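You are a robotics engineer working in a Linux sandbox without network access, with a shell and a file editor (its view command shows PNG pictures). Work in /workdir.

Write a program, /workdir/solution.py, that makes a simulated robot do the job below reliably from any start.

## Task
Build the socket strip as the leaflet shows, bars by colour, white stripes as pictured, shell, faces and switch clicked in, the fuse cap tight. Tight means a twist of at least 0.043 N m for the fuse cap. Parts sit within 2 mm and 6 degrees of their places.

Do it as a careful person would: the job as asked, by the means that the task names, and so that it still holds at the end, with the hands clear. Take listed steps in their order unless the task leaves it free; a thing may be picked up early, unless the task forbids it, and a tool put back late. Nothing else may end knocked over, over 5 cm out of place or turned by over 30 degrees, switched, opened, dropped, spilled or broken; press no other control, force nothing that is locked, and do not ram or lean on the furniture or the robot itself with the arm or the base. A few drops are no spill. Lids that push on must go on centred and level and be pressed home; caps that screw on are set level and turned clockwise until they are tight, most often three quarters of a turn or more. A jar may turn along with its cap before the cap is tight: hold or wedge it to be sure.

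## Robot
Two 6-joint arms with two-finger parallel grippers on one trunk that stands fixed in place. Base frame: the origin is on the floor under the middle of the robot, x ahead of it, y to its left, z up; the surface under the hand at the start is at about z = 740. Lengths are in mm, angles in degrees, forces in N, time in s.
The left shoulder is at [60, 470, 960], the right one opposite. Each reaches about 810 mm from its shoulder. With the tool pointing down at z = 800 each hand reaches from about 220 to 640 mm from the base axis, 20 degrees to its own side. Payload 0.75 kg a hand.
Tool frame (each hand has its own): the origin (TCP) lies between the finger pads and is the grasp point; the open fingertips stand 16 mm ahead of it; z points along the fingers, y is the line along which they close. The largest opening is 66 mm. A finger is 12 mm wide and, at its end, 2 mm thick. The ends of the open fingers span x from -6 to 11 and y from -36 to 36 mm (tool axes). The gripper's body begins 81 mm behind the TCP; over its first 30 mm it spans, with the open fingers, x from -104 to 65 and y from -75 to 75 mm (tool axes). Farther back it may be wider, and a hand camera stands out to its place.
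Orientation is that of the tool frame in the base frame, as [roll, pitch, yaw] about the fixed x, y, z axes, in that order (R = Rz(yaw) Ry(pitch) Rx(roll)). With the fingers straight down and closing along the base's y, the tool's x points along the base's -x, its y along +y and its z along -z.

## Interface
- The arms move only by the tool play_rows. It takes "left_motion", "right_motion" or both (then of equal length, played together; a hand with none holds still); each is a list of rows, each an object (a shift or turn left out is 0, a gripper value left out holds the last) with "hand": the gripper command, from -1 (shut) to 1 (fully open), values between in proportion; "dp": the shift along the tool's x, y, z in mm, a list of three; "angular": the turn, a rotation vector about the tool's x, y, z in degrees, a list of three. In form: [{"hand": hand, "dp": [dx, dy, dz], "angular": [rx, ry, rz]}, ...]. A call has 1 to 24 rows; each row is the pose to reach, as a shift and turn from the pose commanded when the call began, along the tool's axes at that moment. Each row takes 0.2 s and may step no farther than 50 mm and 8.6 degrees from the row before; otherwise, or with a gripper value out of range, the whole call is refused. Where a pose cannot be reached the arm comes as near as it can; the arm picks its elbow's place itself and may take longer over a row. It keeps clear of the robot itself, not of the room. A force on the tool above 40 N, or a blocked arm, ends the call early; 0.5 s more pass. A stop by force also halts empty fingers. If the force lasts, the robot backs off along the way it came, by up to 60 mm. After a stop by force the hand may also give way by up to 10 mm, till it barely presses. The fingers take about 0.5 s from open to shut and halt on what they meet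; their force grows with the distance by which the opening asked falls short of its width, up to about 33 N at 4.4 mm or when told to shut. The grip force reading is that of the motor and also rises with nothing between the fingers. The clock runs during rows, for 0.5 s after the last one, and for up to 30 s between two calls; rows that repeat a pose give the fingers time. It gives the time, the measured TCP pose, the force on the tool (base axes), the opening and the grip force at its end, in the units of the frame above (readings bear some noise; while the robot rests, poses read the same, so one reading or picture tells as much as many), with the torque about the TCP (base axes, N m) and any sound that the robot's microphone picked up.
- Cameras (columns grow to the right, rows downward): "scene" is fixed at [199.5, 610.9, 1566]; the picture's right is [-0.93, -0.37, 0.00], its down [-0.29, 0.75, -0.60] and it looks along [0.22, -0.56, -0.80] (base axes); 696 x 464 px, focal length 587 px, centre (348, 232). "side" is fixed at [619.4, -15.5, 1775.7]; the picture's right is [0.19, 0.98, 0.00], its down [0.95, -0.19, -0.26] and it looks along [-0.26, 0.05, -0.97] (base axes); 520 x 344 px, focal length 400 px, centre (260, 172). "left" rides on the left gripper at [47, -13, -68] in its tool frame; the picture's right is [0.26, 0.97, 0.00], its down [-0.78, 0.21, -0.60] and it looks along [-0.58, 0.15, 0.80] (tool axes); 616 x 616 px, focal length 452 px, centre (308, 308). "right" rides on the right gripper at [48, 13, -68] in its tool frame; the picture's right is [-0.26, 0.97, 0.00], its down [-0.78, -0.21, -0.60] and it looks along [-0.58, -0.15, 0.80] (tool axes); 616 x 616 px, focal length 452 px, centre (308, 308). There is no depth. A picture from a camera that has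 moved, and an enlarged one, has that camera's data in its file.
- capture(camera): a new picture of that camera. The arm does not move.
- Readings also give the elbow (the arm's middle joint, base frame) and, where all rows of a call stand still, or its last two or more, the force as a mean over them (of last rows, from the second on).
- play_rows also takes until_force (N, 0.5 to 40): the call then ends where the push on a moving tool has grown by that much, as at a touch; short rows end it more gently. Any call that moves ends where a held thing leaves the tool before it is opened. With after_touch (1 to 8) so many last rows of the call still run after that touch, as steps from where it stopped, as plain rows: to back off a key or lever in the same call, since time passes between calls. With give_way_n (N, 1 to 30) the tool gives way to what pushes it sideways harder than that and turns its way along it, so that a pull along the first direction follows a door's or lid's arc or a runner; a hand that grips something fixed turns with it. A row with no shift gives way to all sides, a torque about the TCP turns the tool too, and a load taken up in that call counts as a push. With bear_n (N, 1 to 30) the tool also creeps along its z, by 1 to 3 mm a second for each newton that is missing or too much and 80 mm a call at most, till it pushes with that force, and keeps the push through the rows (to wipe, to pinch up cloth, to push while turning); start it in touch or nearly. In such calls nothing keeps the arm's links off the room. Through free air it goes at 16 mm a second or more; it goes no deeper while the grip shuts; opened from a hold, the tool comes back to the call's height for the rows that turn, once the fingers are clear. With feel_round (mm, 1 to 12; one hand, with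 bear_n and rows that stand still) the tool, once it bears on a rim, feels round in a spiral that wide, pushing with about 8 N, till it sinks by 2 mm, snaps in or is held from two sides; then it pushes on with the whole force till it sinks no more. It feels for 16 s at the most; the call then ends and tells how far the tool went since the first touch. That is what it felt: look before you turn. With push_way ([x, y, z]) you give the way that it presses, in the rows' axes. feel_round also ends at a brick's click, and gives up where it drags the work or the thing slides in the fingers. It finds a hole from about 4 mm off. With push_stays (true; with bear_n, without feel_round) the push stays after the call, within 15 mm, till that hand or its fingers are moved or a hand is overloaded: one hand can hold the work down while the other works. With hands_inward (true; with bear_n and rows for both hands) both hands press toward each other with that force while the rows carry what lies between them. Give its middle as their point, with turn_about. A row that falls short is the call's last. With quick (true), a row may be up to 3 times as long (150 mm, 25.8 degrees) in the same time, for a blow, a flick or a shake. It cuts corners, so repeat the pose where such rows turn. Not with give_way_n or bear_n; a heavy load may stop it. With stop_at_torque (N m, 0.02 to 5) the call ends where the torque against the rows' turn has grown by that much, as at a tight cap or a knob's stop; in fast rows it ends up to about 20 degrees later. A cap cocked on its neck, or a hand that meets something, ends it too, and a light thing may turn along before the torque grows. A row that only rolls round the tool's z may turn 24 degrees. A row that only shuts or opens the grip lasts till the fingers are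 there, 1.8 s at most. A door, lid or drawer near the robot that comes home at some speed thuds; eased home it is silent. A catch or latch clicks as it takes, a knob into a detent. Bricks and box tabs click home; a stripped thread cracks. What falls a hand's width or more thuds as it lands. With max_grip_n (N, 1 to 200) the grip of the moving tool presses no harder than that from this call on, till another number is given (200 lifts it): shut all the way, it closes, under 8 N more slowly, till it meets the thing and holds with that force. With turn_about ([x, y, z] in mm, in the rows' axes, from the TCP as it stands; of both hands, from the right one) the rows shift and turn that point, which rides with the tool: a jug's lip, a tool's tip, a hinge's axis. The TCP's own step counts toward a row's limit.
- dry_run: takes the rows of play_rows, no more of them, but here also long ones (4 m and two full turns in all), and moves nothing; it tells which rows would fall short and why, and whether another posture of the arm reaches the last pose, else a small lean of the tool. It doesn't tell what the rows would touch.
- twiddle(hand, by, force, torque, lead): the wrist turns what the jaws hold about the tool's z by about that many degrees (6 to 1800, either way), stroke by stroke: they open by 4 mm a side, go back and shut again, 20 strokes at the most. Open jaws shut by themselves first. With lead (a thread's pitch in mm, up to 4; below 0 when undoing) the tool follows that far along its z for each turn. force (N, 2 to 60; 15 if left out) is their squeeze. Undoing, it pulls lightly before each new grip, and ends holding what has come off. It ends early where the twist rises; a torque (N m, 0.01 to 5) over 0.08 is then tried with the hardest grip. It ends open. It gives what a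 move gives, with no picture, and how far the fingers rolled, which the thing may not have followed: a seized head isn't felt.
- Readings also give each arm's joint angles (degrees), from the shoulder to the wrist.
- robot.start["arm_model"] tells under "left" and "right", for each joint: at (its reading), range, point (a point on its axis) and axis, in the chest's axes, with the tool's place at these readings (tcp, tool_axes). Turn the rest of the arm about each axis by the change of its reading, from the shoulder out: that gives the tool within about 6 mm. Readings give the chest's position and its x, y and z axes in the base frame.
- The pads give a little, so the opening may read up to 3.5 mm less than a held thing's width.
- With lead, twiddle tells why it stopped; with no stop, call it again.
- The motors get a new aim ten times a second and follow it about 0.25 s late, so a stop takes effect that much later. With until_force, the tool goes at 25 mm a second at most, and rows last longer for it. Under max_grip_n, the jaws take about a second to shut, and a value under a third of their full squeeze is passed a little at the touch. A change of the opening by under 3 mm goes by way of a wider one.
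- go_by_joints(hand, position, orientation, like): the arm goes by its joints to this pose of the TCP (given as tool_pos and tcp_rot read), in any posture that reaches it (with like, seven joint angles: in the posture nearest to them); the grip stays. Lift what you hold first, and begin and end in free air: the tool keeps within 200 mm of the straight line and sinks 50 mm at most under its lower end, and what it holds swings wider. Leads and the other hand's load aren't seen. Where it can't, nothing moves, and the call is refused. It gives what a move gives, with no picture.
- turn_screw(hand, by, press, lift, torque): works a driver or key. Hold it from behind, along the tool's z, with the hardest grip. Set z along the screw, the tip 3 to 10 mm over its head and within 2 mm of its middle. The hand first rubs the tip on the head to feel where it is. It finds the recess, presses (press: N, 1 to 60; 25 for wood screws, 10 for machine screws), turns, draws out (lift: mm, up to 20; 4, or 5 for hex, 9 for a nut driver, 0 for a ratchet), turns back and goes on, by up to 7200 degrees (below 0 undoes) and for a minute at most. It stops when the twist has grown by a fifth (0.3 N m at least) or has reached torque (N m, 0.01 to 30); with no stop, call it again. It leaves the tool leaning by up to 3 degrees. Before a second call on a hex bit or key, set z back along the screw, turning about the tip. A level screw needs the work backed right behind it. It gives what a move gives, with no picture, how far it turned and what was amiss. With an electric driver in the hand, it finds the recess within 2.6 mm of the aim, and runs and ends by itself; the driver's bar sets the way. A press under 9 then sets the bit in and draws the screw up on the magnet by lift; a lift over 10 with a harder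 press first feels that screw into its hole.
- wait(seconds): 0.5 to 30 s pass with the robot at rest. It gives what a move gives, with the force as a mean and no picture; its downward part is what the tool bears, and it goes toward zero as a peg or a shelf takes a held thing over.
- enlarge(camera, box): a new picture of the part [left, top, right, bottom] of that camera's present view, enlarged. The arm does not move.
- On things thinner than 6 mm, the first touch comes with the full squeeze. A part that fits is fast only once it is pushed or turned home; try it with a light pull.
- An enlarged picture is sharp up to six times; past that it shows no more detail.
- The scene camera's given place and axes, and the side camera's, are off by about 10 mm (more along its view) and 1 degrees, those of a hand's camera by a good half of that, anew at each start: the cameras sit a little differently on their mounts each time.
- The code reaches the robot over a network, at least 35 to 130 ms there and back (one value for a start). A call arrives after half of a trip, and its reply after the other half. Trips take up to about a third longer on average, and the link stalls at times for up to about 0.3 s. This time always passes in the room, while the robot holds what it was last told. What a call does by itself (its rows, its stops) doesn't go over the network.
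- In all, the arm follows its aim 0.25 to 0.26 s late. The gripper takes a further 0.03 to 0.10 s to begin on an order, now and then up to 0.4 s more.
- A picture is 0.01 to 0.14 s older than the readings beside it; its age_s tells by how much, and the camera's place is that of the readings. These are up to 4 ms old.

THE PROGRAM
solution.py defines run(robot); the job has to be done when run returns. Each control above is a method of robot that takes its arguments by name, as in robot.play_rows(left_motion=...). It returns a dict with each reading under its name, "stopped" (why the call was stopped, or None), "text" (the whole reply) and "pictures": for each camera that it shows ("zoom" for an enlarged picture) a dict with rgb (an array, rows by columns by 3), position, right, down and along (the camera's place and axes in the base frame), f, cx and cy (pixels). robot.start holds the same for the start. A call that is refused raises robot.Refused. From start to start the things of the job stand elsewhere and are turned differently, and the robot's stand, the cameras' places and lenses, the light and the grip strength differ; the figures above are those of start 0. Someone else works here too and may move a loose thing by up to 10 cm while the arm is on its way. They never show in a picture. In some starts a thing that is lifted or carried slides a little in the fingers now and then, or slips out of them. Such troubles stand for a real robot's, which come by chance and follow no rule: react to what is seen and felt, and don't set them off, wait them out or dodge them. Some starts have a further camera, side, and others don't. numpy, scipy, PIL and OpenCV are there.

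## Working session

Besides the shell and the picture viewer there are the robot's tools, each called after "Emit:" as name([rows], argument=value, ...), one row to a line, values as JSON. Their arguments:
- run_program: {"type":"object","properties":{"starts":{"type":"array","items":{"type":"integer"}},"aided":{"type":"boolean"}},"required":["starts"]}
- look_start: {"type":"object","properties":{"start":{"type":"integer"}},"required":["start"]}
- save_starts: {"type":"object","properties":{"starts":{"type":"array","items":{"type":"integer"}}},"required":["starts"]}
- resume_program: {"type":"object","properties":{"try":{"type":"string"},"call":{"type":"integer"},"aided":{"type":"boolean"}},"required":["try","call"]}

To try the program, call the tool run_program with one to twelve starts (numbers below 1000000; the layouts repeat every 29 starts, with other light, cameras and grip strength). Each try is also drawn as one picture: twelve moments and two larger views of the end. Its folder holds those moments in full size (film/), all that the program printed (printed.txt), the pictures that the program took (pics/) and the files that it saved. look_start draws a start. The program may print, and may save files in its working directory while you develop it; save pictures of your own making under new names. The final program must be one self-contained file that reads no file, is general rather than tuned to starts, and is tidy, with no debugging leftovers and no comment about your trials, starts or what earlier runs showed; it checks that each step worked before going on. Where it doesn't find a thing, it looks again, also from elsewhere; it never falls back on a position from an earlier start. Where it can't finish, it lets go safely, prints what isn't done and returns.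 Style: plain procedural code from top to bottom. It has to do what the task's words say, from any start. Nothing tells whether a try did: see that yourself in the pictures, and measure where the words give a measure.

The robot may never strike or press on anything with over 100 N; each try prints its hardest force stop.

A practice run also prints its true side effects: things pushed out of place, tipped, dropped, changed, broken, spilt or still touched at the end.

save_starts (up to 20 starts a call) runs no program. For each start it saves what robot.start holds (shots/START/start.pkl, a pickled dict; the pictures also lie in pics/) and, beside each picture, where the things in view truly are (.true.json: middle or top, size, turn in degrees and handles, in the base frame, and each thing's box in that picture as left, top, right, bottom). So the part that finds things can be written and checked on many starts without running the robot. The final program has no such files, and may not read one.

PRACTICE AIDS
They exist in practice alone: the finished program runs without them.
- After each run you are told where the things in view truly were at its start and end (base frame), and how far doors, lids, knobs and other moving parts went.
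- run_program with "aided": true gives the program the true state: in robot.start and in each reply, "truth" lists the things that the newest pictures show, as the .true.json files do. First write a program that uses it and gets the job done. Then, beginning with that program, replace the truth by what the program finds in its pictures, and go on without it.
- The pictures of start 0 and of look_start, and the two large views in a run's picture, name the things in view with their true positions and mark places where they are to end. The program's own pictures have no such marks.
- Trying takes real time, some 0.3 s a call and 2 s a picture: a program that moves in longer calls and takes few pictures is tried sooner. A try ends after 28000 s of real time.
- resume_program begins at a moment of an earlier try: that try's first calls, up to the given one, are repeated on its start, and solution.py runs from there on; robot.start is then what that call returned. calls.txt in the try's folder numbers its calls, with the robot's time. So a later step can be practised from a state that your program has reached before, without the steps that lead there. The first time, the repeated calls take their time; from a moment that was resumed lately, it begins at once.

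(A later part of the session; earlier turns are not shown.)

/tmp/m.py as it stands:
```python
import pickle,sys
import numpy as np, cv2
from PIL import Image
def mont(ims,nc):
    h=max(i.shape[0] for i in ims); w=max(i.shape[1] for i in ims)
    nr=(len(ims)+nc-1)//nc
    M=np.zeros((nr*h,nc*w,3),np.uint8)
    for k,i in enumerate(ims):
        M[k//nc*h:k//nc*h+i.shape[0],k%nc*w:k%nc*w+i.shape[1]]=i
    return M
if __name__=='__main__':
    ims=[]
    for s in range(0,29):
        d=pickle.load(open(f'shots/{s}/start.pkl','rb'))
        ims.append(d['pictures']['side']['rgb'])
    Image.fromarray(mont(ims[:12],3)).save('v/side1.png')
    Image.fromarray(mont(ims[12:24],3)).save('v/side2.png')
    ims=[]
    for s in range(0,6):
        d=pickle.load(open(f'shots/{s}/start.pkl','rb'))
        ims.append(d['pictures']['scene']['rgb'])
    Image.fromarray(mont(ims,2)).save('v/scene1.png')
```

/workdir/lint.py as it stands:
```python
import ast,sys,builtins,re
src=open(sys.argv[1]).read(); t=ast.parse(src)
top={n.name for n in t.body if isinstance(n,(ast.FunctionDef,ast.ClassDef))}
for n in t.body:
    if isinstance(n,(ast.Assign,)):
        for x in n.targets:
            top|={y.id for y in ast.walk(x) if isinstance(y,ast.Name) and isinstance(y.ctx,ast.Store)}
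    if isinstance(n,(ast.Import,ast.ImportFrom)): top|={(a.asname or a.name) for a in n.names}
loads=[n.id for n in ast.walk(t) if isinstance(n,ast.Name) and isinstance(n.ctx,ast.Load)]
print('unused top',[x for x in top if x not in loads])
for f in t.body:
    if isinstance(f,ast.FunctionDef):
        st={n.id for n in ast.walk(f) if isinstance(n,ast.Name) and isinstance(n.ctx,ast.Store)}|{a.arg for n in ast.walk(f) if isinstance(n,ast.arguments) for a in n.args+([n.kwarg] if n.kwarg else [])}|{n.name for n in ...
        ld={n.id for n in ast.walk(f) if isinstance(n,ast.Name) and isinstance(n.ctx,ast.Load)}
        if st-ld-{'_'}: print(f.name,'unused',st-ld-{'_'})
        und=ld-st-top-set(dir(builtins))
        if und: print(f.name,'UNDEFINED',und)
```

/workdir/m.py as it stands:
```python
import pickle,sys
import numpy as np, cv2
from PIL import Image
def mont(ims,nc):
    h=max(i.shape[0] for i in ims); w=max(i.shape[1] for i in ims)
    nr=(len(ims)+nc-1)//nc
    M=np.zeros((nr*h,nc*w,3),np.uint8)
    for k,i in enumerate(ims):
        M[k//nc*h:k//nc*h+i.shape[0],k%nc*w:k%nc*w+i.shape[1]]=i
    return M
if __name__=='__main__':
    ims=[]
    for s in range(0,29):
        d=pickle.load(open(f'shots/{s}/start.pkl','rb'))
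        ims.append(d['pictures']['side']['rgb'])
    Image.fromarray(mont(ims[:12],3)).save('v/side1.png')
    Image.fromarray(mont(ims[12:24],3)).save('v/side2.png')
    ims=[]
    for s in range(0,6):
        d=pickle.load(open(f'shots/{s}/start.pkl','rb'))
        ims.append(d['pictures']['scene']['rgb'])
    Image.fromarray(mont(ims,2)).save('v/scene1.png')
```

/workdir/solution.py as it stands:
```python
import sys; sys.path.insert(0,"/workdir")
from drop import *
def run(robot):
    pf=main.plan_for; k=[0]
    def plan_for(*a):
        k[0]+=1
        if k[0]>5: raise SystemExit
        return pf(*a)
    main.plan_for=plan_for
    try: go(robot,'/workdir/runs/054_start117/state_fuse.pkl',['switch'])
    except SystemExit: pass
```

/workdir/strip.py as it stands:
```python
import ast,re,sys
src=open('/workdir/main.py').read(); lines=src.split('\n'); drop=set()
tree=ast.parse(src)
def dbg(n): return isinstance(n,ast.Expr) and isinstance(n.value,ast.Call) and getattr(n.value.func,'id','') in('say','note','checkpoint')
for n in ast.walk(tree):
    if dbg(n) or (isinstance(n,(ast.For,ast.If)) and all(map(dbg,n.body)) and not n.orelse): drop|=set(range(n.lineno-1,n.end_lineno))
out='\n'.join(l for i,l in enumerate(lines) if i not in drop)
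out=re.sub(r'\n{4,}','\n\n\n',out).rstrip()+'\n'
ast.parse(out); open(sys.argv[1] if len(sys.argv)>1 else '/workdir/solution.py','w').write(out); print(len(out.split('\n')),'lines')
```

```bash
cd /workdir && python strip.py && python lint.py solution.py; cp solution.py final1.py; awk 'length>120' solution.py; grep -n "say(\|note(\|checkpoint\|traceback\|open(\|workdir" solution.py; head -30 solution.py; tail -45 solution.py
```

```text
2576 lines
unused top ['run']
"""Builds the socket strip of the leaflet.

Lengths are in mm and angles in degrees. A pose is a 4 x 4 matrix. Every part has a solid
model, whose edges are fitted to the hand cameras' pictures; the same fits calibrate the arms.
"""
import os
from contextlib import suppress
from functools import lru_cache

os.environ.setdefault("OPENBLAS_NUM_THREADS", "1")

import cv2
import numpy as np
from numpy.linalg import inv, norm
from scipy import ndimage
from scipy.spatial.transform import Rotation

cv2.setNumThreads(1)

HANDS = ("left", "right")
SIDE = {"left": 1, "right": -1}
X, Y, Z = np.eye(3)
TABLE_Z = 740.0
BOARD_Z = 751.0

STATE = {}  # the robot and its last reply
ARM = {}  # by hand: aim, readings, calibration and what it holds
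THING = {}  # by name: kind, pose and state of everything on the table


    for _ in range(20):
        try:
            home = recover(name, seat) if lost else advance(name, seat, entry)
            if home is not None:
                return mark_seated(name, home)
            lost = False
        except Exception as trouble:
            print("Trying again:", trouble)
            if THING[name]["pose"] is None:
                raise
            lost = True
    raise Trouble("the %s could not be put in" % name)


def check_under(cover, steps):
    """Looks again at what this part will hide, if there was a mishap since that went in."""
    for name in COVERED.get(cover, ()):
        thing = THING[name]
        if thing["mishaps"] < STATE["mishaps"] and not looks_seated(name, thing["seat"]):
            print("Trying again: the %s has left its seat" % name)
            thing["seat"] = None
            put_in(name, *steps[name], lost=True)


def run(robot):
    begin(robot)
    open_steps = [*INNER_STEPS, *OUTER_STEPS]
    try:
        survey()
        for steps in (INNER_STEPS, OUTER_STEPS):
            place_strip(steps)
            close_catches()
            for name, (seat, entry) in steps.items():
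                check_under(name, steps)
                put_in(name, seat, entry)
                close_catches()
                open_steps.remove(name)
    except Exception as trouble:
        print("Stopped:", trouble)
    with suppress(Exception):
        free_hands()
    for hand in HANDS:
        with suppress(Trouble):
            park(hand)
    print("Not done: " + ", ".join(open_steps) if open_steps else "The socket strip is built.")
```

Emit:
run_program(starts=[200,201,202,203,204,205])

```text
start 200: the program ran to its end; ended at 1800 s after 1050 calls; force stops 0; side effects: none; picture: runs/056_start200/film.png
truly, at the start (base frame, mm): lower shell middle [509.0, 70.0, 762.0], turned -90.0 degrees; brown contact bar middle [359.0, 287.0, 764.0], turned -90.0 degrees; green contact bar middle [394.0, 287.0, 764.0], turned -90.0 degrees; blue contact bar middle [429.0, 287.0, 764.0], turned -90.0 degrees; power inlet middle [575.0, 274.0, 763.0], turned -25.0 degrees; fuse holder middle [635.0, -35.0, 773.0], turned -7.0 degrees; ceramic fuse middle [357.0, -100.0, 769.0], turned -90.0 degrees; safety shutter middle [351.0, 143.0, 757.0], turned 115.0 degrees; safety shutter middle [509.0, -259.0, 752.0], turned 148.0 degrees; safety shutter middle [348.0, -65.0, 757.0], turned 66.0 degrees; upper shell middle [414.0, 70.0, 762.0], turned -90.0 degrees; switch button middle [417.0, -126.0, 763.0], turned -145.0 degrees; fuse cap middle [298.0, -207.0, 747.0], turned 9.0 degrees; socket face middle [499.0, -110.0, 758.0], turned -90.0 degrees; socket face middle [499.0, -195.0, 758.0], turned -90.0 degrees; socket face middle [584.0, -152.0, 758.0], turned -90.0 degrees
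truly, at the end (base frame, mm): lower shell middle [425.0, 55.0, 762.0], turned -90.0 degrees; blue contact bar middle [439.0, 10.0, 765.0], turned 90.0 degrees; power inlet middle [424.0, 173.0, 766.0], turned -90.0 degrees; fuse holder middle [424.0, 137.0, 776.0], turned -1.0 degrees; ceramic fuse middle [424.0, 137.0, 793.0], turned -176.0 degrees; safety shutter middle [425.0, 9.0, 789.0], turned -89.0 degrees; safety shutter middle [424.0, 59.0, 788.0], turned 90.0 degrees; upper shell middle [425.0, 55.0, 780.0], turned -90.0 degrees; switch button middle [424.0, 107.0, 792.0], turned 79.0 degrees; fuse cap middle [424.0, 137.0, 807.0], turned -140.0 degrees; socket face middle [425.0, 10.0, 793.0], turned -90.0 degrees; socket face middle [425.0, -40.0, 793.0], turned -90.0 degrees; socket face middle [425.0, 60.0, 793.0], turned -90.0 degrees; card tray left front ear middle [350.0, -400.0, 741.0], turned to 0.0 degrees (shut 90.0, open 0.0); card tray front wall middle [348.0, -535.0, 741.0], turned to 0.0 degrees (shut 90.0, open 0.0); card tray left outer wall middle [449.0, -393.0, 741.0], turned to 0.0 degrees (shut 90.0, open 0.0)
truly, parts that move: card tray left front ear turns from 90 (shut) to 0 (open) degrees: 0 at the start, 0 to 0 on the way, 0 at the end; card tray front wall turns from 90 (shut) to 0 (open) degrees: 0 at the start, 0 to 0 on the way, 0 at the end; card tray left outer wall turns from 90 (shut) to 0 (open) degrees: 0 at the start, 0 to 0 on the way, 0 at the end
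Trying again: the holder does not go in
Trying again: the holder does not go in
Trying again: the fingers did not close on the shutter 1
Trying again: the shutter 2 is not where it was
Trying again: the fingers did not close on the shutter 2
The socket strip is built.

start 201: the program ran to its end; ended at 229 s after 86 calls; force stops 0; side effects: none; picture: runs/056_start201/film.png
truly, at the start (base frame, mm): lower shell middle [509.0, 20.0, 762.0], turned -90.0 degrees; brown contact bar middle [359.0, 237.0, 764.0], turned -90.0 degrees; green contact bar middle [394.0, 237.0, 764.0], turned -90.0 degrees; blue contact bar middle [429.0, 237.0, 764.0], turned -90.0 degrees; power inlet middle [577.0, 171.0, 763.0], turned 149.0 degrees; fuse holder middle [543.0, 280.0, 773.0], turned -105.0 degrees; ceramic fuse middle [357.0, -150.0, 769.0], turned -90.0 degrees; safety shutter middle [556.0, -234.0, 757.0], turned -178.0 degrees; safety shutter middle [589.0, -116.0, 757.0], turned 73.0 degrees; safety shutter middle [397.0, -283.0, 757.0], turned 56.0 degrees; upper shell middle [414.0, 20.0, 762.0], turned -90.0 degrees; switch button middle [492.0, -316.0, 752.0], turned 60.0 degrees; fuse cap middle [278.0, -225.0, 747.0], turned 76.0 degrees; socket face middle [499.0, -160.0, 758.0], turned -90.0 degrees; socket face middle [499.0, -245.0, 758.0], turned -90.0 degrees; socket face middle [565.0, -179.0, 758.0], turned 7.0 degrees
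truly, at the end (base frame, mm): lower shell middle [509.0, 20.0, 762.0], turned -90.0 degrees; brown contact bar middle [359.0, 237.0, 764.0], turned -90.0 degrees; green contact bar middle [394.0, 237.0, 764.0], turned -90.0 degrees; blue contact bar middle [429.0, 237.0, 764.0], turned -90.0 degrees; power inlet middle [577.0, 171.0, 763.0], turned 149.0 degrees; fuse holder middle [543.0, 280.0, 773.0], turned -105.0 degrees; ceramic fuse middle [357.0, -150.0, 769.0], turned -90.0 degrees; safety shutter middle [556.0, -234.0, 757.0], turned -178.0 degrees; safety shutter middle [589.0, -116.0, 757.0], turned 73.0 degrees; safety shutter middle [397.0, -283.0, 757.0], turned 56.0 degrees; upper shell middle [414.0, 20.0, 762.0], turned -90.0 degrees; switch button middle [492.0, -316.0, 752.0], turned 60.0 degrees; fuse cap middle [278.0, -225.0, 747.0], turned 76.0 degrees; socket face middle [499.0, -160.0, 758.0], turned -90.0 degrees; socket face middle [499.0, -245.0, 758.0], turned -90.0 degrees; socket face middle [565.0, -179.0, 758.0], turned 7.0 degrees
Stopped: not found: lower, upper, rack, block, fuse, brown bar, green bar, blue bar, inlet, holder, switch, cap, shutter 1, shutter 2, shutter 3, face 1, face 2, face 3
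Not done: brown bar, green bar, blue bar, inlet, holder, upper, shutter 1, shutter 2, shutter 3, face 1, face 2, face 3, fuse, switch, cap

start 202: the program ran to its end; ended at 1342 s after 776 calls; force stops 0; side effects: none; picture: runs/056_start202/film.png
truly, at the start (base frame, mm): lower shell middle [509.0, 20.0, 762.0], turned -90.0 degrees; brown contact bar middle [359.0, 237.0, 764.0], turned -90.0 degrees; green contact bar middle [394.0, 237.0, 764.0], turned -90.0 degrees; blue contact bar middle [429.0, 237.0, 764.0], turned -90.0 degrees; power inlet middle [618.0, 61.0, 763.0], turned 47.0 degrees; fuse holder middle [292.0, 215.0, 762.0], turned 7.0 degrees; ceramic fuse middle [357.0, -150.0, 769.0], turned -90.0 degrees; safety shutter middle [474.0, -383.0, 749.0], turned 43.0 degrees; safety shutter middle [578.0, -313.0, 751.0], turned -125.0 degrees; safety shutter middle [308.0, -48.0, 753.0], turned -113.0 degrees; upper shell middle [414.0, 20.0, 762.0], turned -90.0 degrees; switch button middle [532.0, -220.0, 763.0], turned 35.0 degrees; fuse cap middle [299.0, -292.0, 747.0], turned -171.0 degrees; socket face middle [521.0, -151.0, 758.0], turned 81.0 degrees; socket face middle [480.0, -281.0, 758.0], turned 165.0 degrees; socket face middle [625.0, -223.0, 758.0], turned 7.0 degrees
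truly, at the end (base frame, mm): lower shell middle [416.0, -102.0, 762.0], turned -76.0 degrees; brown contact bar middle [414.0, -149.0, 765.0], turned -75.0 degrees; green contact bar middle [427.0, -145.0, 765.0], turned 104.0 degrees; blue contact bar middle [441.0, -142.0, 765.0], turned 105.0 degrees; power inlet middle [387.0, 13.0, 766.0], turned -76.0 degrees; fuse holder middle [395.0, -23.0, 776.0], turned -76.0 degrees; ceramic fuse middle [395.0, -23.0, 793.0], turned -7.0 degrees; safety shutter middle [440.0, -193.0, 788.0], turned -76.0 degrees; safety shutter middle [427.0, -146.0, 788.0], turned -75.0 degrees; safety shutter middle [415.0, -97.0, 788.0], turned -76.0 degrees; upper shell middle [416.0, -102.0, 780.0], turned -76.0 degrees; switch button middle [403.0, -52.0, 792.0], turned 41.0 degrees; fuse cap middle [395.0, -23.0, 807.0], turned -166.0 degrees; socket face middle [427.0, -146.0, 793.0], turned -76.0 degrees; socket face middle [414.0, -97.0, 793.0], turned -76.0 degrees; socket face middle [439.0, -194.0, 793.0], turned -75.0 degrees
The socket strip is built.

start 203: the program ran to its end; ended at 1590 s after 894 calls; force stops 0; side effects: none; picture: runs/056_start203/film.png
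truly, at the start (base frame, mm): lower shell middle [509.0, 70.0, 762.0], turned -90.0 degrees; brown contact bar middle [359.0, 287.0, 764.0], turned -90.0 degrees; green contact bar middle [394.0, 287.0, 764.0], turned -90.0 degrees; blue contact bar middle [429.0, 287.0, 764.0], turned -90.0 degrees; power inlet middle [583.0, 297.0, 763.0], turned -90.0 degrees; fuse holder middle [297.0, 238.0, 762.0], turned -165.0 degrees; ceramic fuse middle [357.0, -100.0, 769.0], turned -90.0 degrees; safety shutter middle [540.0, -171.0, 757.0], turned -3.0 degrees; safety shutter middle [391.0, -98.0, 757.0], turned -166.0 degrees; safety shutter middle [299.0, -150.0, 746.0], turned 5.0 degrees; upper shell middle [414.0, 70.0, 762.0], turned -90.0 degrees; switch button middle [611.0, -73.0, 763.0], turned -140.0 degrees; fuse cap middle [318.0, -280.0, 747.0], turned -151.0 degrees; socket face middle [499.0, -110.0, 758.0], turned -90.0 degrees; socket face middle [536.0, -253.0, 756.0], turned 47.0 degrees; socket face middle [635.0, -166.0, 758.0], turned -95.0 degrees
truly, at the end (base frame, mm): lower shell middle [409.0, 69.0, 762.0], turned -121.0 degrees; brown contact bar middle [375.0, 37.0, 765.0], turned -121.0 degrees; green contact bar middle [387.0, 29.0, 765.0], turned -121.0 degrees; blue contact bar middle [399.0, 22.0, 765.0], turned -121.0 degrees; power inlet middle [470.0, 171.0, 766.0], turned -120.0 degrees; fuse holder middle [451.0, 139.0, 776.0], turned 146.0 degrees; ceramic fuse middle [451.0, 140.0, 793.0], turned -108.0 degrees; safety shutter middle [412.0, 73.0, 788.0], turned 59.0 degrees; safety shutter middle [386.0, 30.0, 788.0], turned -121.0 degrees; safety shutter middle [361.0, -12.0, 788.0], turned 59.0 degrees; upper shell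 middle [409.0, 69.0, 780.0], turned -121.0 degrees; switch button middle [436.0, 114.0, 792.0], turned 106.0 degrees; fuse cap middle [451.0, 139.0, 807.0], turned -5.0 degrees; socket face middle [386.0, 30.0, 793.0], turned -120.0 degrees; socket face middle [361.0, -13.0, 793.0], turned -121.0 degrees; socket face middle [412.0, 73.0, 793.0], turned -121.0 degrees
Trying again: the holder does not go in
Trying again: the fingers did not close on the shutter 1
The socket strip is built.

start 204: the program ran to its end; ended at 1205 s after 625 calls; force stops 0; side effects: none; picture: runs/056_start204/film.png
truly, at the start (base frame, mm): lower shell middle [502.0, 67.0, 762.0], turned -89.0 degrees; brown contact bar middle [349.0, 282.0, 764.0], turned -89.0 degrees; green contact bar middle [384.0, 282.0, 764.0], turned -89.0 degrees; blue contact bar middle [419.0, 283.0, 764.0], turned -89.0 degrees; power inlet middle [563.0, 312.0, 763.0], turned 12.0 degrees; fuse holder middle [582.0, 222.0, 773.0], turned 130.0 degrees; ceramic fuse middle [352.0, -105.0, 769.0], turned -89.0 degrees; safety shutter middle [588.0, -6.0, 757.0], turned 110.0 degrees; safety shutter middle [353.0, 128.0, 757.0], turned -163.0 degrees; safety shutter middle [398.0, -312.0, 749.0], turned 100.0 degrees; upper shell middle [407.0, 65.0, 762.0], turned -89.0 degrees; switch button middle [650.0, -34.0, 752.0], turned -60.0 degrees; fuse cap middle [361.0, -267.0, 749.0], turned 2.0 degrees; socket face middle [494.0, -114.0, 758.0], turned -89.0 degrees; socket face middle [545.0, -209.0, 758.0], turned 65.0 degrees; socket face middle [643.0, -181.0, 756.0], turned -90.0 degrees
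truly, at the end (base frame, mm): lower shell middle [407.0, 50.0, 762.0], turned -119.0 degrees; brown contact bar middle [372.0, 18.0, 765.0], turned -119.0 degrees; green contact bar middle [384.0, 11.0, 765.0], turned 61.0 degrees; blue contact bar middle [397.0, 3.0, 765.0], turned -119.0 degrees; power inlet middle [466.0, 153.0, 766.0], turned -119.0 degrees; fuse holder middle [448.0, 121.0, 776.0], turned 151.0 degrees; ceramic fuse middle [352.0, -105.0, 769.0], turned -89.0 degrees; safety shutter middle [410.0, 54.0, 788.0], turned -119.0 degrees; safety shutter middle [385.0, 10.0, 788.0], turned 61.0 degrees; safety shutter middle [361.0, -33.0, 788.0], turned -119.0 degrees; upper shell middle [407.0, 50.0, 780.0], turned -119.0 degrees; switch button middle [650.0, -34.0, 752.0], turned -60.0 degrees; fuse cap middle [361.0, -267.0, 749.0], turned 2.0 degrees; socket face middle [410.0, 54.0, 793.0], turned -120.0 degrees; socket face middle [545.0, -209.0, 758.0], turned 65.0 degrees; socket face middle [727.0, -173.0, 747.0], turned -85.0 degrees
Trying again: the face 2 is not where it was
Trying again: no grip takes the face 2 to its seat
Trying again: no grip takes the face 2 to its seat
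Trying again: no grip takes the face 2 to its seat
Trying again: no grip takes the face 2 to its seat
Trying again: no grip takes the face 2 to its seat
Trying again: no grip takes the face 2 to its seat
Trying again: no grip takes the face 2 to its seat
Trying again: no grip takes the face 2 to its seat
Trying again: no grip takes the face 2 to its seat
Stopped: the face 2 could not be put in
Not done: face 2, face 3, fuse, switch, cap

start 205: the program ran to its end; ended at 1302 s after 727 calls; force stops 1, the hardest at 40 N; side effects: none; picture: runs/056_start205/film.png
truly, at the start (base frame, mm): lower shell middle [509.0, 70.0, 762.0], turned -90.0 degrees; brown contact bar middle [359.0, 287.0, 764.0], turned -90.0 degrees; green contact bar middle [394.0, 287.0, 764.0], turned -90.0 degrees; blue contact bar middle [429.0, 287.0, 764.0], turned -90.0 degrees; power inlet middle [611.0, 52.0, 763.0], turned -63.0 degrees; fuse holder middle [564.0, -20.0, 773.0], turned 2.0 degrees; ceramic fuse middle [357.0, -100.0, 769.0], turned -90.0 degrees; safety shutter middle [536.0, -260.0, 751.0], turned -66.0 degrees; safety shutter middle [341.0, -303.0, 746.0], turned -95.0 degrees; safety shutter middle [541.0, -160.0, 757.0], turned 99.0 degrees; upper shell middle [414.0, 70.0, 762.0], turned -90.0 degrees; switch button middle [333.0, -235.0, 763.0], turned -99.0 degrees; fuse cap middle [292.0, -231.0, 747.0], turned 140.0 degrees; socket face middle [478.0, -114.0, 758.0], turned -76.0 degrees; socket face middle [516.0, -317.0, 750.0], turned 179.0 degrees; socket face middle [602.0, -193.0, 758.0], turned 154.0 degrees
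truly, at the end (base frame, mm): lower shell middle [386.0, 54.0, 762.0], turned -74.0 degrees; brown contact bar middle [385.0, 7.0, 765.0], turned 106.0 degrees; green contact bar middle [399.0, 10.0, 765.0], turned 106.0 degrees; blue contact bar middle [412.0, 15.0, 765.0], turned 106.0 degrees; power inlet middle [354.0, 169.0, 766.0], turned -74.0 degrees; fuse holder middle [364.0, 133.0, 776.0], turned 12.0 degrees; ceramic fuse middle [364.0, 133.0, 793.0], turned -26.0 degrees; safety shutter middle [412.0, -38.0, 788.0], turned -74.0 degrees; safety shutter middle [385.0, 59.0, 788.0], turned 106.0 degrees; upper shell middle [386.0, 54.0, 780.0], turned -74.0 degrees; switch button middle [372.0, 104.0, 792.0], turned -92.0 degrees; fuse cap middle [364.0, 133.0, 807.0], turned 13.0 degrees; socket face middle [398.0, 10.0, 793.0], turned -74.0 degrees; socket face middle [412.0, -38.0, 793.0], turned -74.0 degrees; socket face middle [385.0, 59.0, 793.0], turned -74.0 degrees; card tray left front ear middle [390.0, -415.0, 741.0], turned to -0.0 degrees (shut 90.0, open 0.0)
truly, parts that move: card tray left inner wall turns from 90 (shut) to 0 (open) degrees: -0 at the start, -0 to -0 on the way, -0 at the end; card tray left front ear turns from 90 (shut) to 0 (open) degrees: -0 at the start, -0 to -0 on the way, -0 at the end
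The socket strip is built.
```

```bash
cd /workdir; ls; wc -l src/*.py; cat runs/056_start201/printed.txt | head -30; ls runs/056_start201/pics | head -80; cat pv.py
```

```text
__pycache__
a.py
b.py
build.sh
c.py
cal.pkl
calib.py
calx.pkl
cam.py
cand.py
cl.py
d.py
dev.py
dims.py
drop.py
e1.py
ed.py
fallback1.py
final.py
final1.py
hz.py
kin.py
lg.sh
lint.py
lowposes.pkl
m.py
m1.py
m2.py
main.py
models.py
o1.txt
o2.txt
ov.py
pfit.py
pics
pk.py
plan.py
pv.py
runs
shots
sm.py
solution.py
src
src_034
start0
strip.py
t1.py
t2.py
t3.py
v
vis.py
x.py
   120 src/10_geometry.py
   204 src/20_models.py
   306 src/30_arms.py
   200 src/40_vision.py
   239 src/50_survey.py
   453 src/60_finding.py
   387 src/70_planning.py
   557 src/80_handling.py
   146 src/90_job.py
  2612 total
Stopped: not found: lower, upper, rack, block, fuse, brown bar, green bar, blue bar, inlet, holder, switch, cap, shutter 1, shutter 2, shutter 3, face 1, face 2, face 3
Not done: brown bar, green bar, blue bar, inlet, holder, upper, shutter 1, shutter 2, shutter 3, face 1, face 2, face 3, fuse, switch, cap
000_left.json
000_left.png
000_right.json
000_right.png
000_scene.json
000_scene.png
000_side.json
000_side.png
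003_left.json
003_left.png
006_left.json
006_left.png
008_left.json
008_left.png
011_left.json
011_left.png
013_left.json
013_left.png
016_left.json
016_left.png
021_right.json
021_right.png
024_right.json
024_right.png
026_right.json
026_right.png
029_right.json
029_right.png
031_right.json
031_right.png
034_right.json
034_right.png
039_left.json
039_left.png
042_left.json
042_left.png
044_left.json
044_left.png
047_left.json
047_left.png
049_left.json
049_left.png
052_left.json
052_left.png
057_right.json
057_right.png
060_right.json
060_right.png
062_right.json
062_right.png
065_right.json
065_right.png
067_right.json
067_right.png
069_right.json
069_right.png
074_left.json
074_left.png
077_left.json
077_left.png
079_left.json
079_left.png
081_left.json
081_left.png
084_left.json
084_left.png
086_left.json
086_left.png
091_right.json
091_right.png
093_right.json
093_right.png
095_right.json
095_right.png
098_right.json
098_right.png
100_right.json
100_right.png
102_right.json
102_right.png
import sys,glob,cv2
from m import mont
run=sys.argv[1]; size=int(sys.argv[2]); t0,t1=map(float,sys.argv[3:5]); step=int(sys.argv[5]) if len(sys.argv)>5 else 1
calls=[l.split() for l in open(f'runs/{run}/calls.txt')]; pc=[c for c in calls if c[3] in('capture','enlarge')]
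fs=sorted((f for f in glob.glob(f'runs/{run}/pics/*.png') if not f.split('/')[-1].startswith('000_')),key=lambda f:int(f.split('/')[-1].split('_')[0]))
print(len(fs),len(pc)); ims=[]
for c,f in list(zip(pc[-len(fs):],fs)):
    if t0<=float(c[1])<=t1:
        im=cv2.resize(cv2.imread(f),(size,size),interpolation=cv2.INTER_AREA); cv2.putText(im,f"{c[0]} {c[1]}s {f.split('/')[-1][:-4]}",(3,14),0,.45,(0,255,255),1,cv2.LINE_AA); ims.append(im)
ims=ims[::step]; print(len(ims)); cv2.imwrite('v/a.png',mont(ims,max(1,1600//size)))
```

```bash
cd /workdir; cat src/50_survey.py
```

```text
# ---------------------------------------------------------------------------- survey

# Where the left hand's camera looks (x, y), from how far, and the tool's yaw and tilt.
SURVEY = ((470, 50, 400, -35, 0), (440, 90, 330, 90, -37), (440, 270, 390, -20, -20),
          (470, 60, 350, -105, -5), (460, 60, 390, 170, -35), (480, 250, 400, -175, -30))

ERROR_SIZES = np.array([0.5, 0.5, 0.5, 2.5, 2.5, 2.5, 10, 5, 5, 7, 7, 7, 1.2, 1.2, 1.2])
MAP_CELL = 2.0
MAP_XY = np.dstack(np.mgrid[200:800:MAP_CELL, -520:520:MAP_CELL])


def looking(hand, point, distance, yaw, tilt):
    """The tool pose that has the point in the middle of the picture."""
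    T = downward(np.zeros(3), yaw, tilt)
    camera = T @ mount(hand)
    return moved(T, point - camera[..., :3, 2] * distance - camera[..., :3, 3])


def begin(robot):
    STATE.update(robot=robot, mishaps=0, clicks=0)
    for hand in HANDS:
        picture = robot.start["pictures"][hand]
        ARM[hand] = dict(errors=np.zeros(15), bias=np.zeros(6), held=None,
                         given_mount=inv(read_pose(robot.start, hand)) @ camera_pose(picture),
                         lens=dict(f=picture["f"], cx=picture["cx"], cy=picture["cy"], size=len(picture["rgb"])))
    take_in(robot.start)
    for hand in HANDS:
        q = ARM[hand]["q"]
        ARM[hand]["aim"] = q - trailing(q, np.zeros(6))


def plan_view(view, picture, z):
    """The picture laid onto the map's grid at this height, and where it is valid."""
    pixels = project(view, np.dstack([MAP_XY, np.full(MAP_XY.shape[:2], z)]))
    pixels = pixels.clip(-99, 9999).astype(np.float32)
    return (cv2.remap(picture, pixels, None, cv2.INTER_LINEAR),
            cv2.remap(view["free"], pixels, None, cv2.INTER_NEAREST).astype(np.float32))


def shell_guesses(view):
    """Places and turns of light bars of a shell's size with something darker on both sides."""
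    light, valid = plan_view(view, pyramid(view, 0).min(2), BOARD_Z + 18)
    layers = cv2.resize(np.dstack([light * valid, valid]), None, fx=0.5, fy=0.5, interpolation=cv2.INTER_AREA)
    middle = cv2.resize(MAP_XY, layers.shape[1::-1], interpolation=cv2.INTER_AREA)
    grid = np.dstack(np.mgrid[-35:36, -35:36]) * 2 * MAP_CELL
    yaws, scores = np.arange(0, 180, 6), []
    for yaw in yaws:
        along, across = np.moveaxis(grid @ about(2, yaw)[:2, :2], 2, 0)
        sums = [cv2.filter2D(layers, -1, np.float32(band / band.sum()), borderType=cv2.BORDER_CONSTANT)
                for band in ((abs(along) < 128) & (abs(across - y) < half)
                             for y, half in ((0, 24), (-41, 7), (41, 7)))]
        inner, *beside = (s[..., 0] / np.maximum(s[..., 1], 0.01) for s in sums)
        scores.append((inner - np.maximum(*beside)) * np.sqrt(sums[0][..., 1].clip(0)) * (sums[0][..., 1] > 0.3))
    score, yaw, guesses = np.max(scores, 0), yaws[np.argmax(scores, 0)], []
    for _ in range(3):
        cell = np.unravel_index(score.argmax(), score.shape)
        if score[cell] > 0.1:
            guesses.append(flat(*middle[cell], BOARD_Z, yaw[cell]))
            along, across = np.moveaxis((middle - middle[cell]) @ about(2, yaw[cell])[:2, :2], 2, 0)
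            score[(abs(along) < 200) & (abs(across) < 45)] = 0
    return guesses


def sighting(view, name, T, firmness):
    """A fitted pose of a landmark, or of the fingers, for the calibration."""
    doubt = inv(firmness + belief(100, 30)) + inv(belief(0.3, 0.06))
    return dict(hand=view["hand"], q=view["q"], name=name, seen=inv(view["camera"]) @ T,
                root=np.linalg.cholesky(inv(doubt)).T)


def calibrate(sightings, views):
    """Finds the arms' errors with which all sightings show the landmarks flat and in one place."""
    names = sorted({s["name"] for s in sightings} - {"fingers"})

    def sighted(s, errors):
        return true_pose(s["hand"], s["q"], errors) @ mount(s["hand"], errors) @ s["seen"]

    def misfit(s, x):
        errors = x[:, 15 * HANDS.index(s["hand"]):][:, :15]
        T = sighted(s, errors)
        if s["name"] == "fingers":
            expected, mid = true_pose(s["hand"], s["q"], errors), np.zeros(3)
        else:
            place = x[:, 30 + 3 * names.index(s["name"]):]
            expected, mid = flat(place[:, 0], place[:, 1], BOARD_Z, place[:, 2]), MODEL[s["name"]]["mid"]
        return np.c_[apply(T, mid) - apply(expected, mid), turn_of(T @ inv(expected))] @ s["root"].T

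    x = [ARM[hand]["errors"] for hand in HANDS]
    for name in names:
        T = np.array([sighted(s, ARM[s["hand"]]["errors"]) for s in sightings if s["name"] == name])
        typical = T[np.sqrt(norm((T[:, None] - T) * [90, 90, 90, 1], axis=(2, 3))).sum(1).argmin()]
        x.append([*typical[:2, 3], yaw_of(typical)])
    x = np.concatenate(x)
    weight = 1 / np.r_[ERROR_SIZES, ERROR_SIZES, np.full(3 * len(names), 1e4)] ** 2
    for tolerance in np.r_[np.geomspace(100, 4, 7), 4]:
        trials = x + np.r_[np.zeros((1, len(x))), np.eye(len(x)) * 1e-3]
        e = np.stack([misfit(s, trials) for s in sightings], 1)
        trust = 1 / (1 + (norm(e[0], axis=1) / tolerance) ** 2)
        e = (e * trust[:, None]).reshape(len(trials), -1)
        J = (e[1:] - e[0]).T / 1e-3
        x = x - np.linalg.solve(J.T @ J + np.diag(weight), J.T @ e[0] + weight * x)
    ARM["left"]["errors"], ARM["right"]["errors"] = x[:15], x[15:30]
    for s, value in zip(sightings, trust):
        s["trust"] = value
    for view in views:
        update_view(view)
    return {name: flat(a, b, BOARD_Z, yaw) for name, (a, b, yaw) in zip(names, x[30:].reshape(-1, 3))}


def find_shell(view, kind, guesses, prior):
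    guesses = [T @ flat(x, 0, 0, yaw) for T in guesses for yaw in (0, 180) for x in (-40, 0, 40)]
    return best_fit([view], MODEL[kind], slide(view, MODEL[kind], guesses, 1, 14)[:3], prior)


def fused(views, pictures, z):
    """The mean of the views' pictures on the map."""
    layers = [plan_view(view, picture, z) for view, picture in zip(views, pictures)]
    count = sum(valid for _, valid in layers)
    return sum(layer * valid for layer, valid in layers) / np.maximum(count, 1), count > 0


def on_map(T, kind, margin=0):
    """The map's cells under a thing that lies flat."""
    local = (MAP_XY - T[:2, 3]) @ T[:2, :2]
    model = MODEL[kind]
    return ((local > model["low"][:2] - margin) & (local < model["high"][:2] + margin)).all(2)


def find_board(views, shell):
    """The board is the patch that has the colour of the shell's surroundings."""
    around = on_map(shell, "lower", 45) & ~on_map(shell, "lower", 20)
    layers = [plan_view(view, pyramid(view, 0), BOARD_Z) for view in views]
    votes = count = 0
    for layer, valid in layers:
        ring = layer[around & (valid > 0)]
        if len(ring) > 300:
            darker = ring[ring[:, 1] <= np.median(ring[:, 1])]
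            change = layer - np.median(darker, 0)
            alike = (abs(change[..., 1]) < 0.4) & (abs(change[..., 2] - change[..., 0]) < 0.12)
            votes, count = votes + alike * valid, count + valid
    patch = cv2.morphologyEx(np.uint8(votes > count / 2), cv2.MORPH_OPEN, np.ones((5, 5), np.uint8))
    labels = cv2.connectedComponents(patch)[1]
    cells = MAP_XY[labels == np.bincount(labels[around & (patch > 0)]).argmax()]
    middle, (length, width), yaw = cv2.minAreaRect(cells.astype(np.float32))
    guess = flat(*middle, BOARD_Z, yaw + 90 * (width > length))
    guesses = [guess @ flat(x, y, 0) for x in (0, -20, 20) for y in (0, -20, 20)]
    return best_fit(views, MODEL["board"], guesses, belief([20, 20, 0.1], [0.01, 0.01, 3]))[0]


def sight_fingers(views):
    """Fits the fingers to all views of one camera, which tells how that sits on its hand."""
    first = views[0]
    views = [dict(view, camera=first["camera"], free=np.ones_like(view["free"])) for view in views]
    shifts = np.mgrid[-6:7:6, -6:7:6, -18:19:6].reshape(3, -1).T @ first["camera"][:3, :3].T
    model = finger_model(first["width"])
    rough = best_fit(views[:3], model, moved(first["tool"], shifts), belief(6, 0.7), stages=WIDE[:4])[0]
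    T, score, firmness = fit(views, model, rough, belief(3, 1), NARROW)
    say("fingers", score)
    return [sighting(first, "fingers", T, firmness / 3)] * 3 if score > 0.45 else []


def sight_shells(views):
    """Searches each view for the two shells."""
    sightings = []
    for view in views:
        guesses = shell_guesses(view)
        found = {kind: find_shell(view, kind, guesses, belief(30, 6)) for kind in ("lower", "upper")}
        for kind, (T, score, firmness) in found.items():
            rivals = [other for U, other, _ in found.values()
                      if other > score > 0 and norm(U[:2, 3] - T[:2, 3]) < 60]
            if score > 0.5 and not rivals:
                sightings.append(sighting(view, kind, T, firmness))
    return sightings


def sight_landmarks(views, places):
    """Fits the landmarks in each view, from where they are thought to be."""
    sightings = []
    for view in views:
        for name, place in places.items():
            screens = [(other, T) for other, T in places.items() if other not in (name, "board")]
            T, score, firmness = fit([view], MODEL[name], place, belief(10, 2), screens=screens)
            if score > 0.4:
                sightings.append(sighting(view, name, T, firmness))
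    return sightings


def calibrate_by(views):
    """Calibrates both arms by their fingers, the shells and the board, and gives the places of these."""
    fingers = [s for hand in HANDS for s in sight_fingers([view for view in views if view["hand"] == hand])]
    if len({s["hand"] for s in fingers}) < 2:
        return None
    calibrate(fingers, views)
    places = calibrate(fingers + sight_shells(views), views)
    for turn in range(3):
        if not {"lower", "upper"} <= set(places):
            return None
        if turn == 1:
            places["board"] = find_board(views, places["lower"])
        sightings = sight_landmarks(views, places)
        places = calibrate(fingers + sightings, views)
    trusted = [s["hand"] for s in sightings if s["trust"] > 0.5]
    say("calibrated", [trusted.count(hand) for hand in HANDS], len(sightings))
    return places if len(places) == 3 and min(map(trusted.count, HANDS)) >= 6 else None


def survey_views(hand, shift=(0, 0)):
    views, side = [], SIDE[hand]
    for x, y, distance, yaw, tilt in SURVEY:
        goal = looking(hand, np.array([x + shift[0], side * y + shift[1], BOARD_Z]), distance, side * yaw, tilt)
        if within_range(joints_for(hand, goal)) and body_gap(goal) > 10:
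            bring(hand, goal)
            views.append(snap(hand))
    return views


def look_at(point, radius, toward=Z, hands=HANDS, unlike=(), distance=190):
    """A close view of the point, from about the given direction and not from those of others."""
    yaw, tilt = (a.ravel() for a in np.meshgrid(np.arange(0, 360, 15), np.arange(-45, 31, 7.5)))
    options = []
    for hand in hands:
        poses = looking(hand, point, distance, yaw, tilt)
        back = -(poses @ mount(hand))[:, :3, 2]
        lowest = apply(poses, carried_points(hand))[..., 2].min(1)
        poses = moved(poses, back * (np.maximum(BOARD_Z + 80 - lowest, 0) / back[:, 2])[:, None])
        q = joints_for(hand, poses)
        cost = angle_between(back, toward) + 0.12 * abs(q - ARM[hand]["q"]).max(1)
        cost += 25 * (hand != STATE.get("active")) + 1000 * (~within_range(q, 3) | (body_gap(poses) < 15))
        cost += 4 * np.maximum(angle_between(back, Z) - 45, 0)
        for view in unlike:
            cost += 3 * np.maximum(40 - angle_between(back, view["camera"][:3, 3] - point), 0)
        options.append((cost.min(), hand, poses[cost.argmin()]))
    cost, hand, goal = min(options, key=lambda option: option[0])
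    if cost >= 1000:
        raise OutOfReach("no camera reaches the place %s" % point.round())
    bring(hand, goal)
    return snap(hand, point, radius)
```

```bash
cd /workdir; export OPENBLAS_NUM_THREADS=1; python pv.py 056_start201 266 0 160; sed -n '/^def survey/,/^def /p' src/60_finding.py; cat runs/056_start201/pics/003_left.json; echo; head -20 runs/056_start201/calls.txt; sed -n '/^def snap/,/^def /p;/^def update_view/,/^def /p' src/40_vision.py; cat d.py; ls shots | head -50
```

```text
36 36
25
def survey():
    """Calibrates the arms and finds everything, with a second and third round from other places."""
    for name in ("lower", "upper", "rack", "block", "fuse", *SLEEVES, *LOOSE):
        THING[name] = dict(kind=next(word for word in name.split() if word in MODEL), pose=None)
    for shift in ((0, 0), (-30, 40), (20, -50)):
        views = survey_views("left", shift) + survey_views("right", shift)
        if missing(["lower"]):
            places = calibrate_by(views)
            if places is None:
                continue
            STATE["board"] = places["board"]
            THING["lower"]["pose"], THING["upper"]["pose"] = places["lower"], places["upper"]
            balance_white(views)
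        with suppress(Trouble):
            if missing(["rack", "block", "fuse", *SLEEVES]):
                find_stands(views)
            find_parts(views, missing([*LOOSE, *SLEEVES, "fuse"]))
        if not missing(THING):
            return
    raise Trouble("not found: " + ", ".join(missing(THING)))
{"position": [246.7, 132.1, 1070.2], "right": [0.3405, 0.9403, 0.0022], "down": [0.7546, -0.2746, 0.596], "along": [0.561, -0.2013, -0.8031], "f": 452.5, "cx": 308.0, "cy": 308.0, "age_s": 0.104}
1 2.0 s play_rows
2 3.8 s play_rows
3 3.9 s capture
4 8.4 s play_rows
5 8.4 s capture
6 12.9 s play_rows
7 13.0 s capture
8 16.2 s play_rows
9 16.3 s capture
10 19.7 s play_rows
11 19.8 s capture
12 21.8 s play_rows
13 21.9 s capture
14 26.5 s play_rows
15 27.7 s play_rows
16 30.5 s play_rows
17 30.6 s capture
18 35.0 s play_rows
19 35.1 s capture
20 39.6 s play_rows
def update_view(view):
    """Sets the view's camera pose by the calibration, and masks the fingers."""
    hand = view["hand"]
    view["tool"] = true_pose(hand, view["q"])
    view["camera"] = view["tool"] @ mount(hand)
    view["free"] = np.ones(view["rgb"].shape[:2], np.uint8)
    for side in (-1, 1):
        for backs in ((0, 45), (45, 72)):
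            corners = []
            for back in backs:
                rear, front, inner, outer = finger_section(view["width"], back)
                corners += [(x, side * y, 16 - back) for y in (inner, outer)
                            for x in (rear, front + 8 * (back > 45))]
            pixels = project(view, apply(view["tool"], np.array(corners))).clip(-9000, 9000)
            cv2.fillConvexPoly(view["free"], cv2.convexHull(np.round(pixels).astype(np.int32)), 0)
    view["free"] = cv2.erode(view["free"], np.ones((9, 9), np.uint8))


def snap(hand, point=None, radius=0):
def snap(hand, point=None, radius=0):
    """A new view; given a point, enlarged to this radius around it."""
    if point is None:
        return make_view(hand, STATE["robot"].capture(camera=hand)["pictures"][hand])
    lens = ARM[hand]["lens"]
    p = apply(inv(tool(hand) @ mount(hand)), point)
    size = lens["size"]
    half = np.clip(lens["f"] * radius / p[2], size / 10, size / 2)
    u, v = np.clip(p[:2] / p[2] * lens["f"] + [lens["cx"], lens["cy"]], half, size - half)
    part = [int(u - half), int(v - half), int(u - half) + int(2 * half), int(v - half) + int(2 * half)]
    return make_view(hand, STATE["robot"].enlarge(camera=hand, box=part)["pictures"]["zoom"])


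def snap_blank(hand):
from main import *
import main, pickle, glob, json, time
from m import mont
from PIL import Image
np.set_printoptions(precision=2,suppress=True,linewidth=170)
def load(run):
    d=pickle.load(open(glob.glob(f'runs/{run}/out.pkl')[0],'rb'))
    for h in HANDS: ARM[h]=dict(errors=np.zeros(15),given_mount=d['mount'][h],way=np.zeros(6),trail=np.zeros((2,6)),held=None,width=66)
    THING.clear()
    for v in d['V']: v['rgb']=cv2.imdecode(v.pop('jpg'),1); update_view(v)
    return d
def draw(view,model,T,im=None,col=(255,0,255),screens=()):
    im=view['rgb'].copy() if im is None else im
    for u in edges_in_view(view,MODEL[model] if isinstance(model,str) else model,T,screens)[1]: cv2.circle(im,(int(u[0]*8),int(u[1]*8)),5,col,-1,cv2.LINE_AA,3)
    return im
def show(ims,nc,name='a',scale=1):
    M=mont(ims,nc)
    if scale!=1: M=cv2.resize(M,None,fx=scale,fy=scale,interpolation=cv2.INTER_AREA)
    Image.fromarray(M).save(f'v/{name}.png')
def truth(s):
    th={}
    for f in glob.glob(f'shots/{s%29}/pics/*.true.json'):
        for t in json.load(open(f))['things']: th[(t['name'],tuple(t['centre']))]=t
    return list(th.values())
def setup(run):
    d=load(run)
    for h in HANDS: ARM[h]['errors']=d['errors'][h]
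    for v in d['V']: update_view(v)
    STATE['board']=d['L']['board']
    for k in('lower','upper'): THING[k]=dict(kind=k,pose=d['L'][k])
    d['S']=[v for v in d['V'] if v['name']=='survey']; balance_white(d['S'])
    tl=[t for t in d['truth'] if t['name']=='lower shell'][0]; d['W']=d['L']['lower']@inv(flat(*tl['centre'][:2],751,tl['yaw']))
    return d
RUNS=['011_start6','011_start19']+[f'012_start{s}' for s in(1,4,5,7,8,9,10,12,13,16,20,27)]
def state(run,tag):
    a,t,s=pickle.load(open(f'runs/{run}/state_{tag}.pkl','rb')); ARM.update(a); THING.clear(); THING.update(t); STATE.update(s)
def pic(run,name,hand,width=None):
    j=json.load(open(f'runs/{run}/pics/{name}.json')); j['rgb']=cv2.imread(f'runs/{run}/pics/{name}.png')[...,::-1].copy()
    if width is not None: ARM[hand]['width']=width
    return make_view(hand,j)
def rect(view,T,x0,x1,y0,y1,z,s=16):
    """view rectified onto plane z of frame T, with mm ticks"""
    xs,ys=np.arange(x0,x1,1/s),np.arange(y0,y1,1/s); P=np.dstack([*np.meshgrid(xs,ys),np.full((len(ys),len(xs)),z)])
    im=cv2.remap(view['rgb'],project(view,apply(T,P)).astype(np.float32),None,cv2.INTER_CUBIC); im=np.uint8(255*(im/max(np.percentile(im,99),1)).clip(0,1)**.8)
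    for x in range(int(np.ceil(x0)),int(x1)):
        u=int((x-x0)*s); cv2.line(im,(u,0),(u,14 if x%5==0 else 6),(255,255,0),1)
        if x%5==0: cv2.putText(im,str(x),(u-12,28),0,.4,(255,255,0),1)
    for y in range(int(np.ceil(y0)),int(y1)):
        u=int((y-y0)*s); cv2.line(im,(0,u),(14 if y%5==0 else 6,u),(255,255,0),1)
        if y%5==0: cv2.putText(im,str(y),(16,u+4),0,.4,(255,255,0),1)
    return im
def replay(run,n=12):
    "offline begin() + survey views from saved pictures"
    import os
    STATE.update(sightings=[]); THING.clear()
    for hand in HANDS:
        j=json.load(open(f'runs/{run}/pics/000_{hand}.json'))
        ARM[hand]=dict(errors=np.zeros(15),bias=np.zeros(6),held=None,width=66,lens=dict(f=j['f'],cx=j['cx'],cy=j['cy'],size=616))
        ARM[hand]['j']=j
    return sorted(glob.glob(f'runs/{run}/pics/*.json'))
0
1
10
11
12
13
14
15
16
17
18
19
2
20
21
22
23
24
25
26
27
28
29
3
30
31
32
33
34
35
36
37
38
39
4
5
6
7
8
9
```

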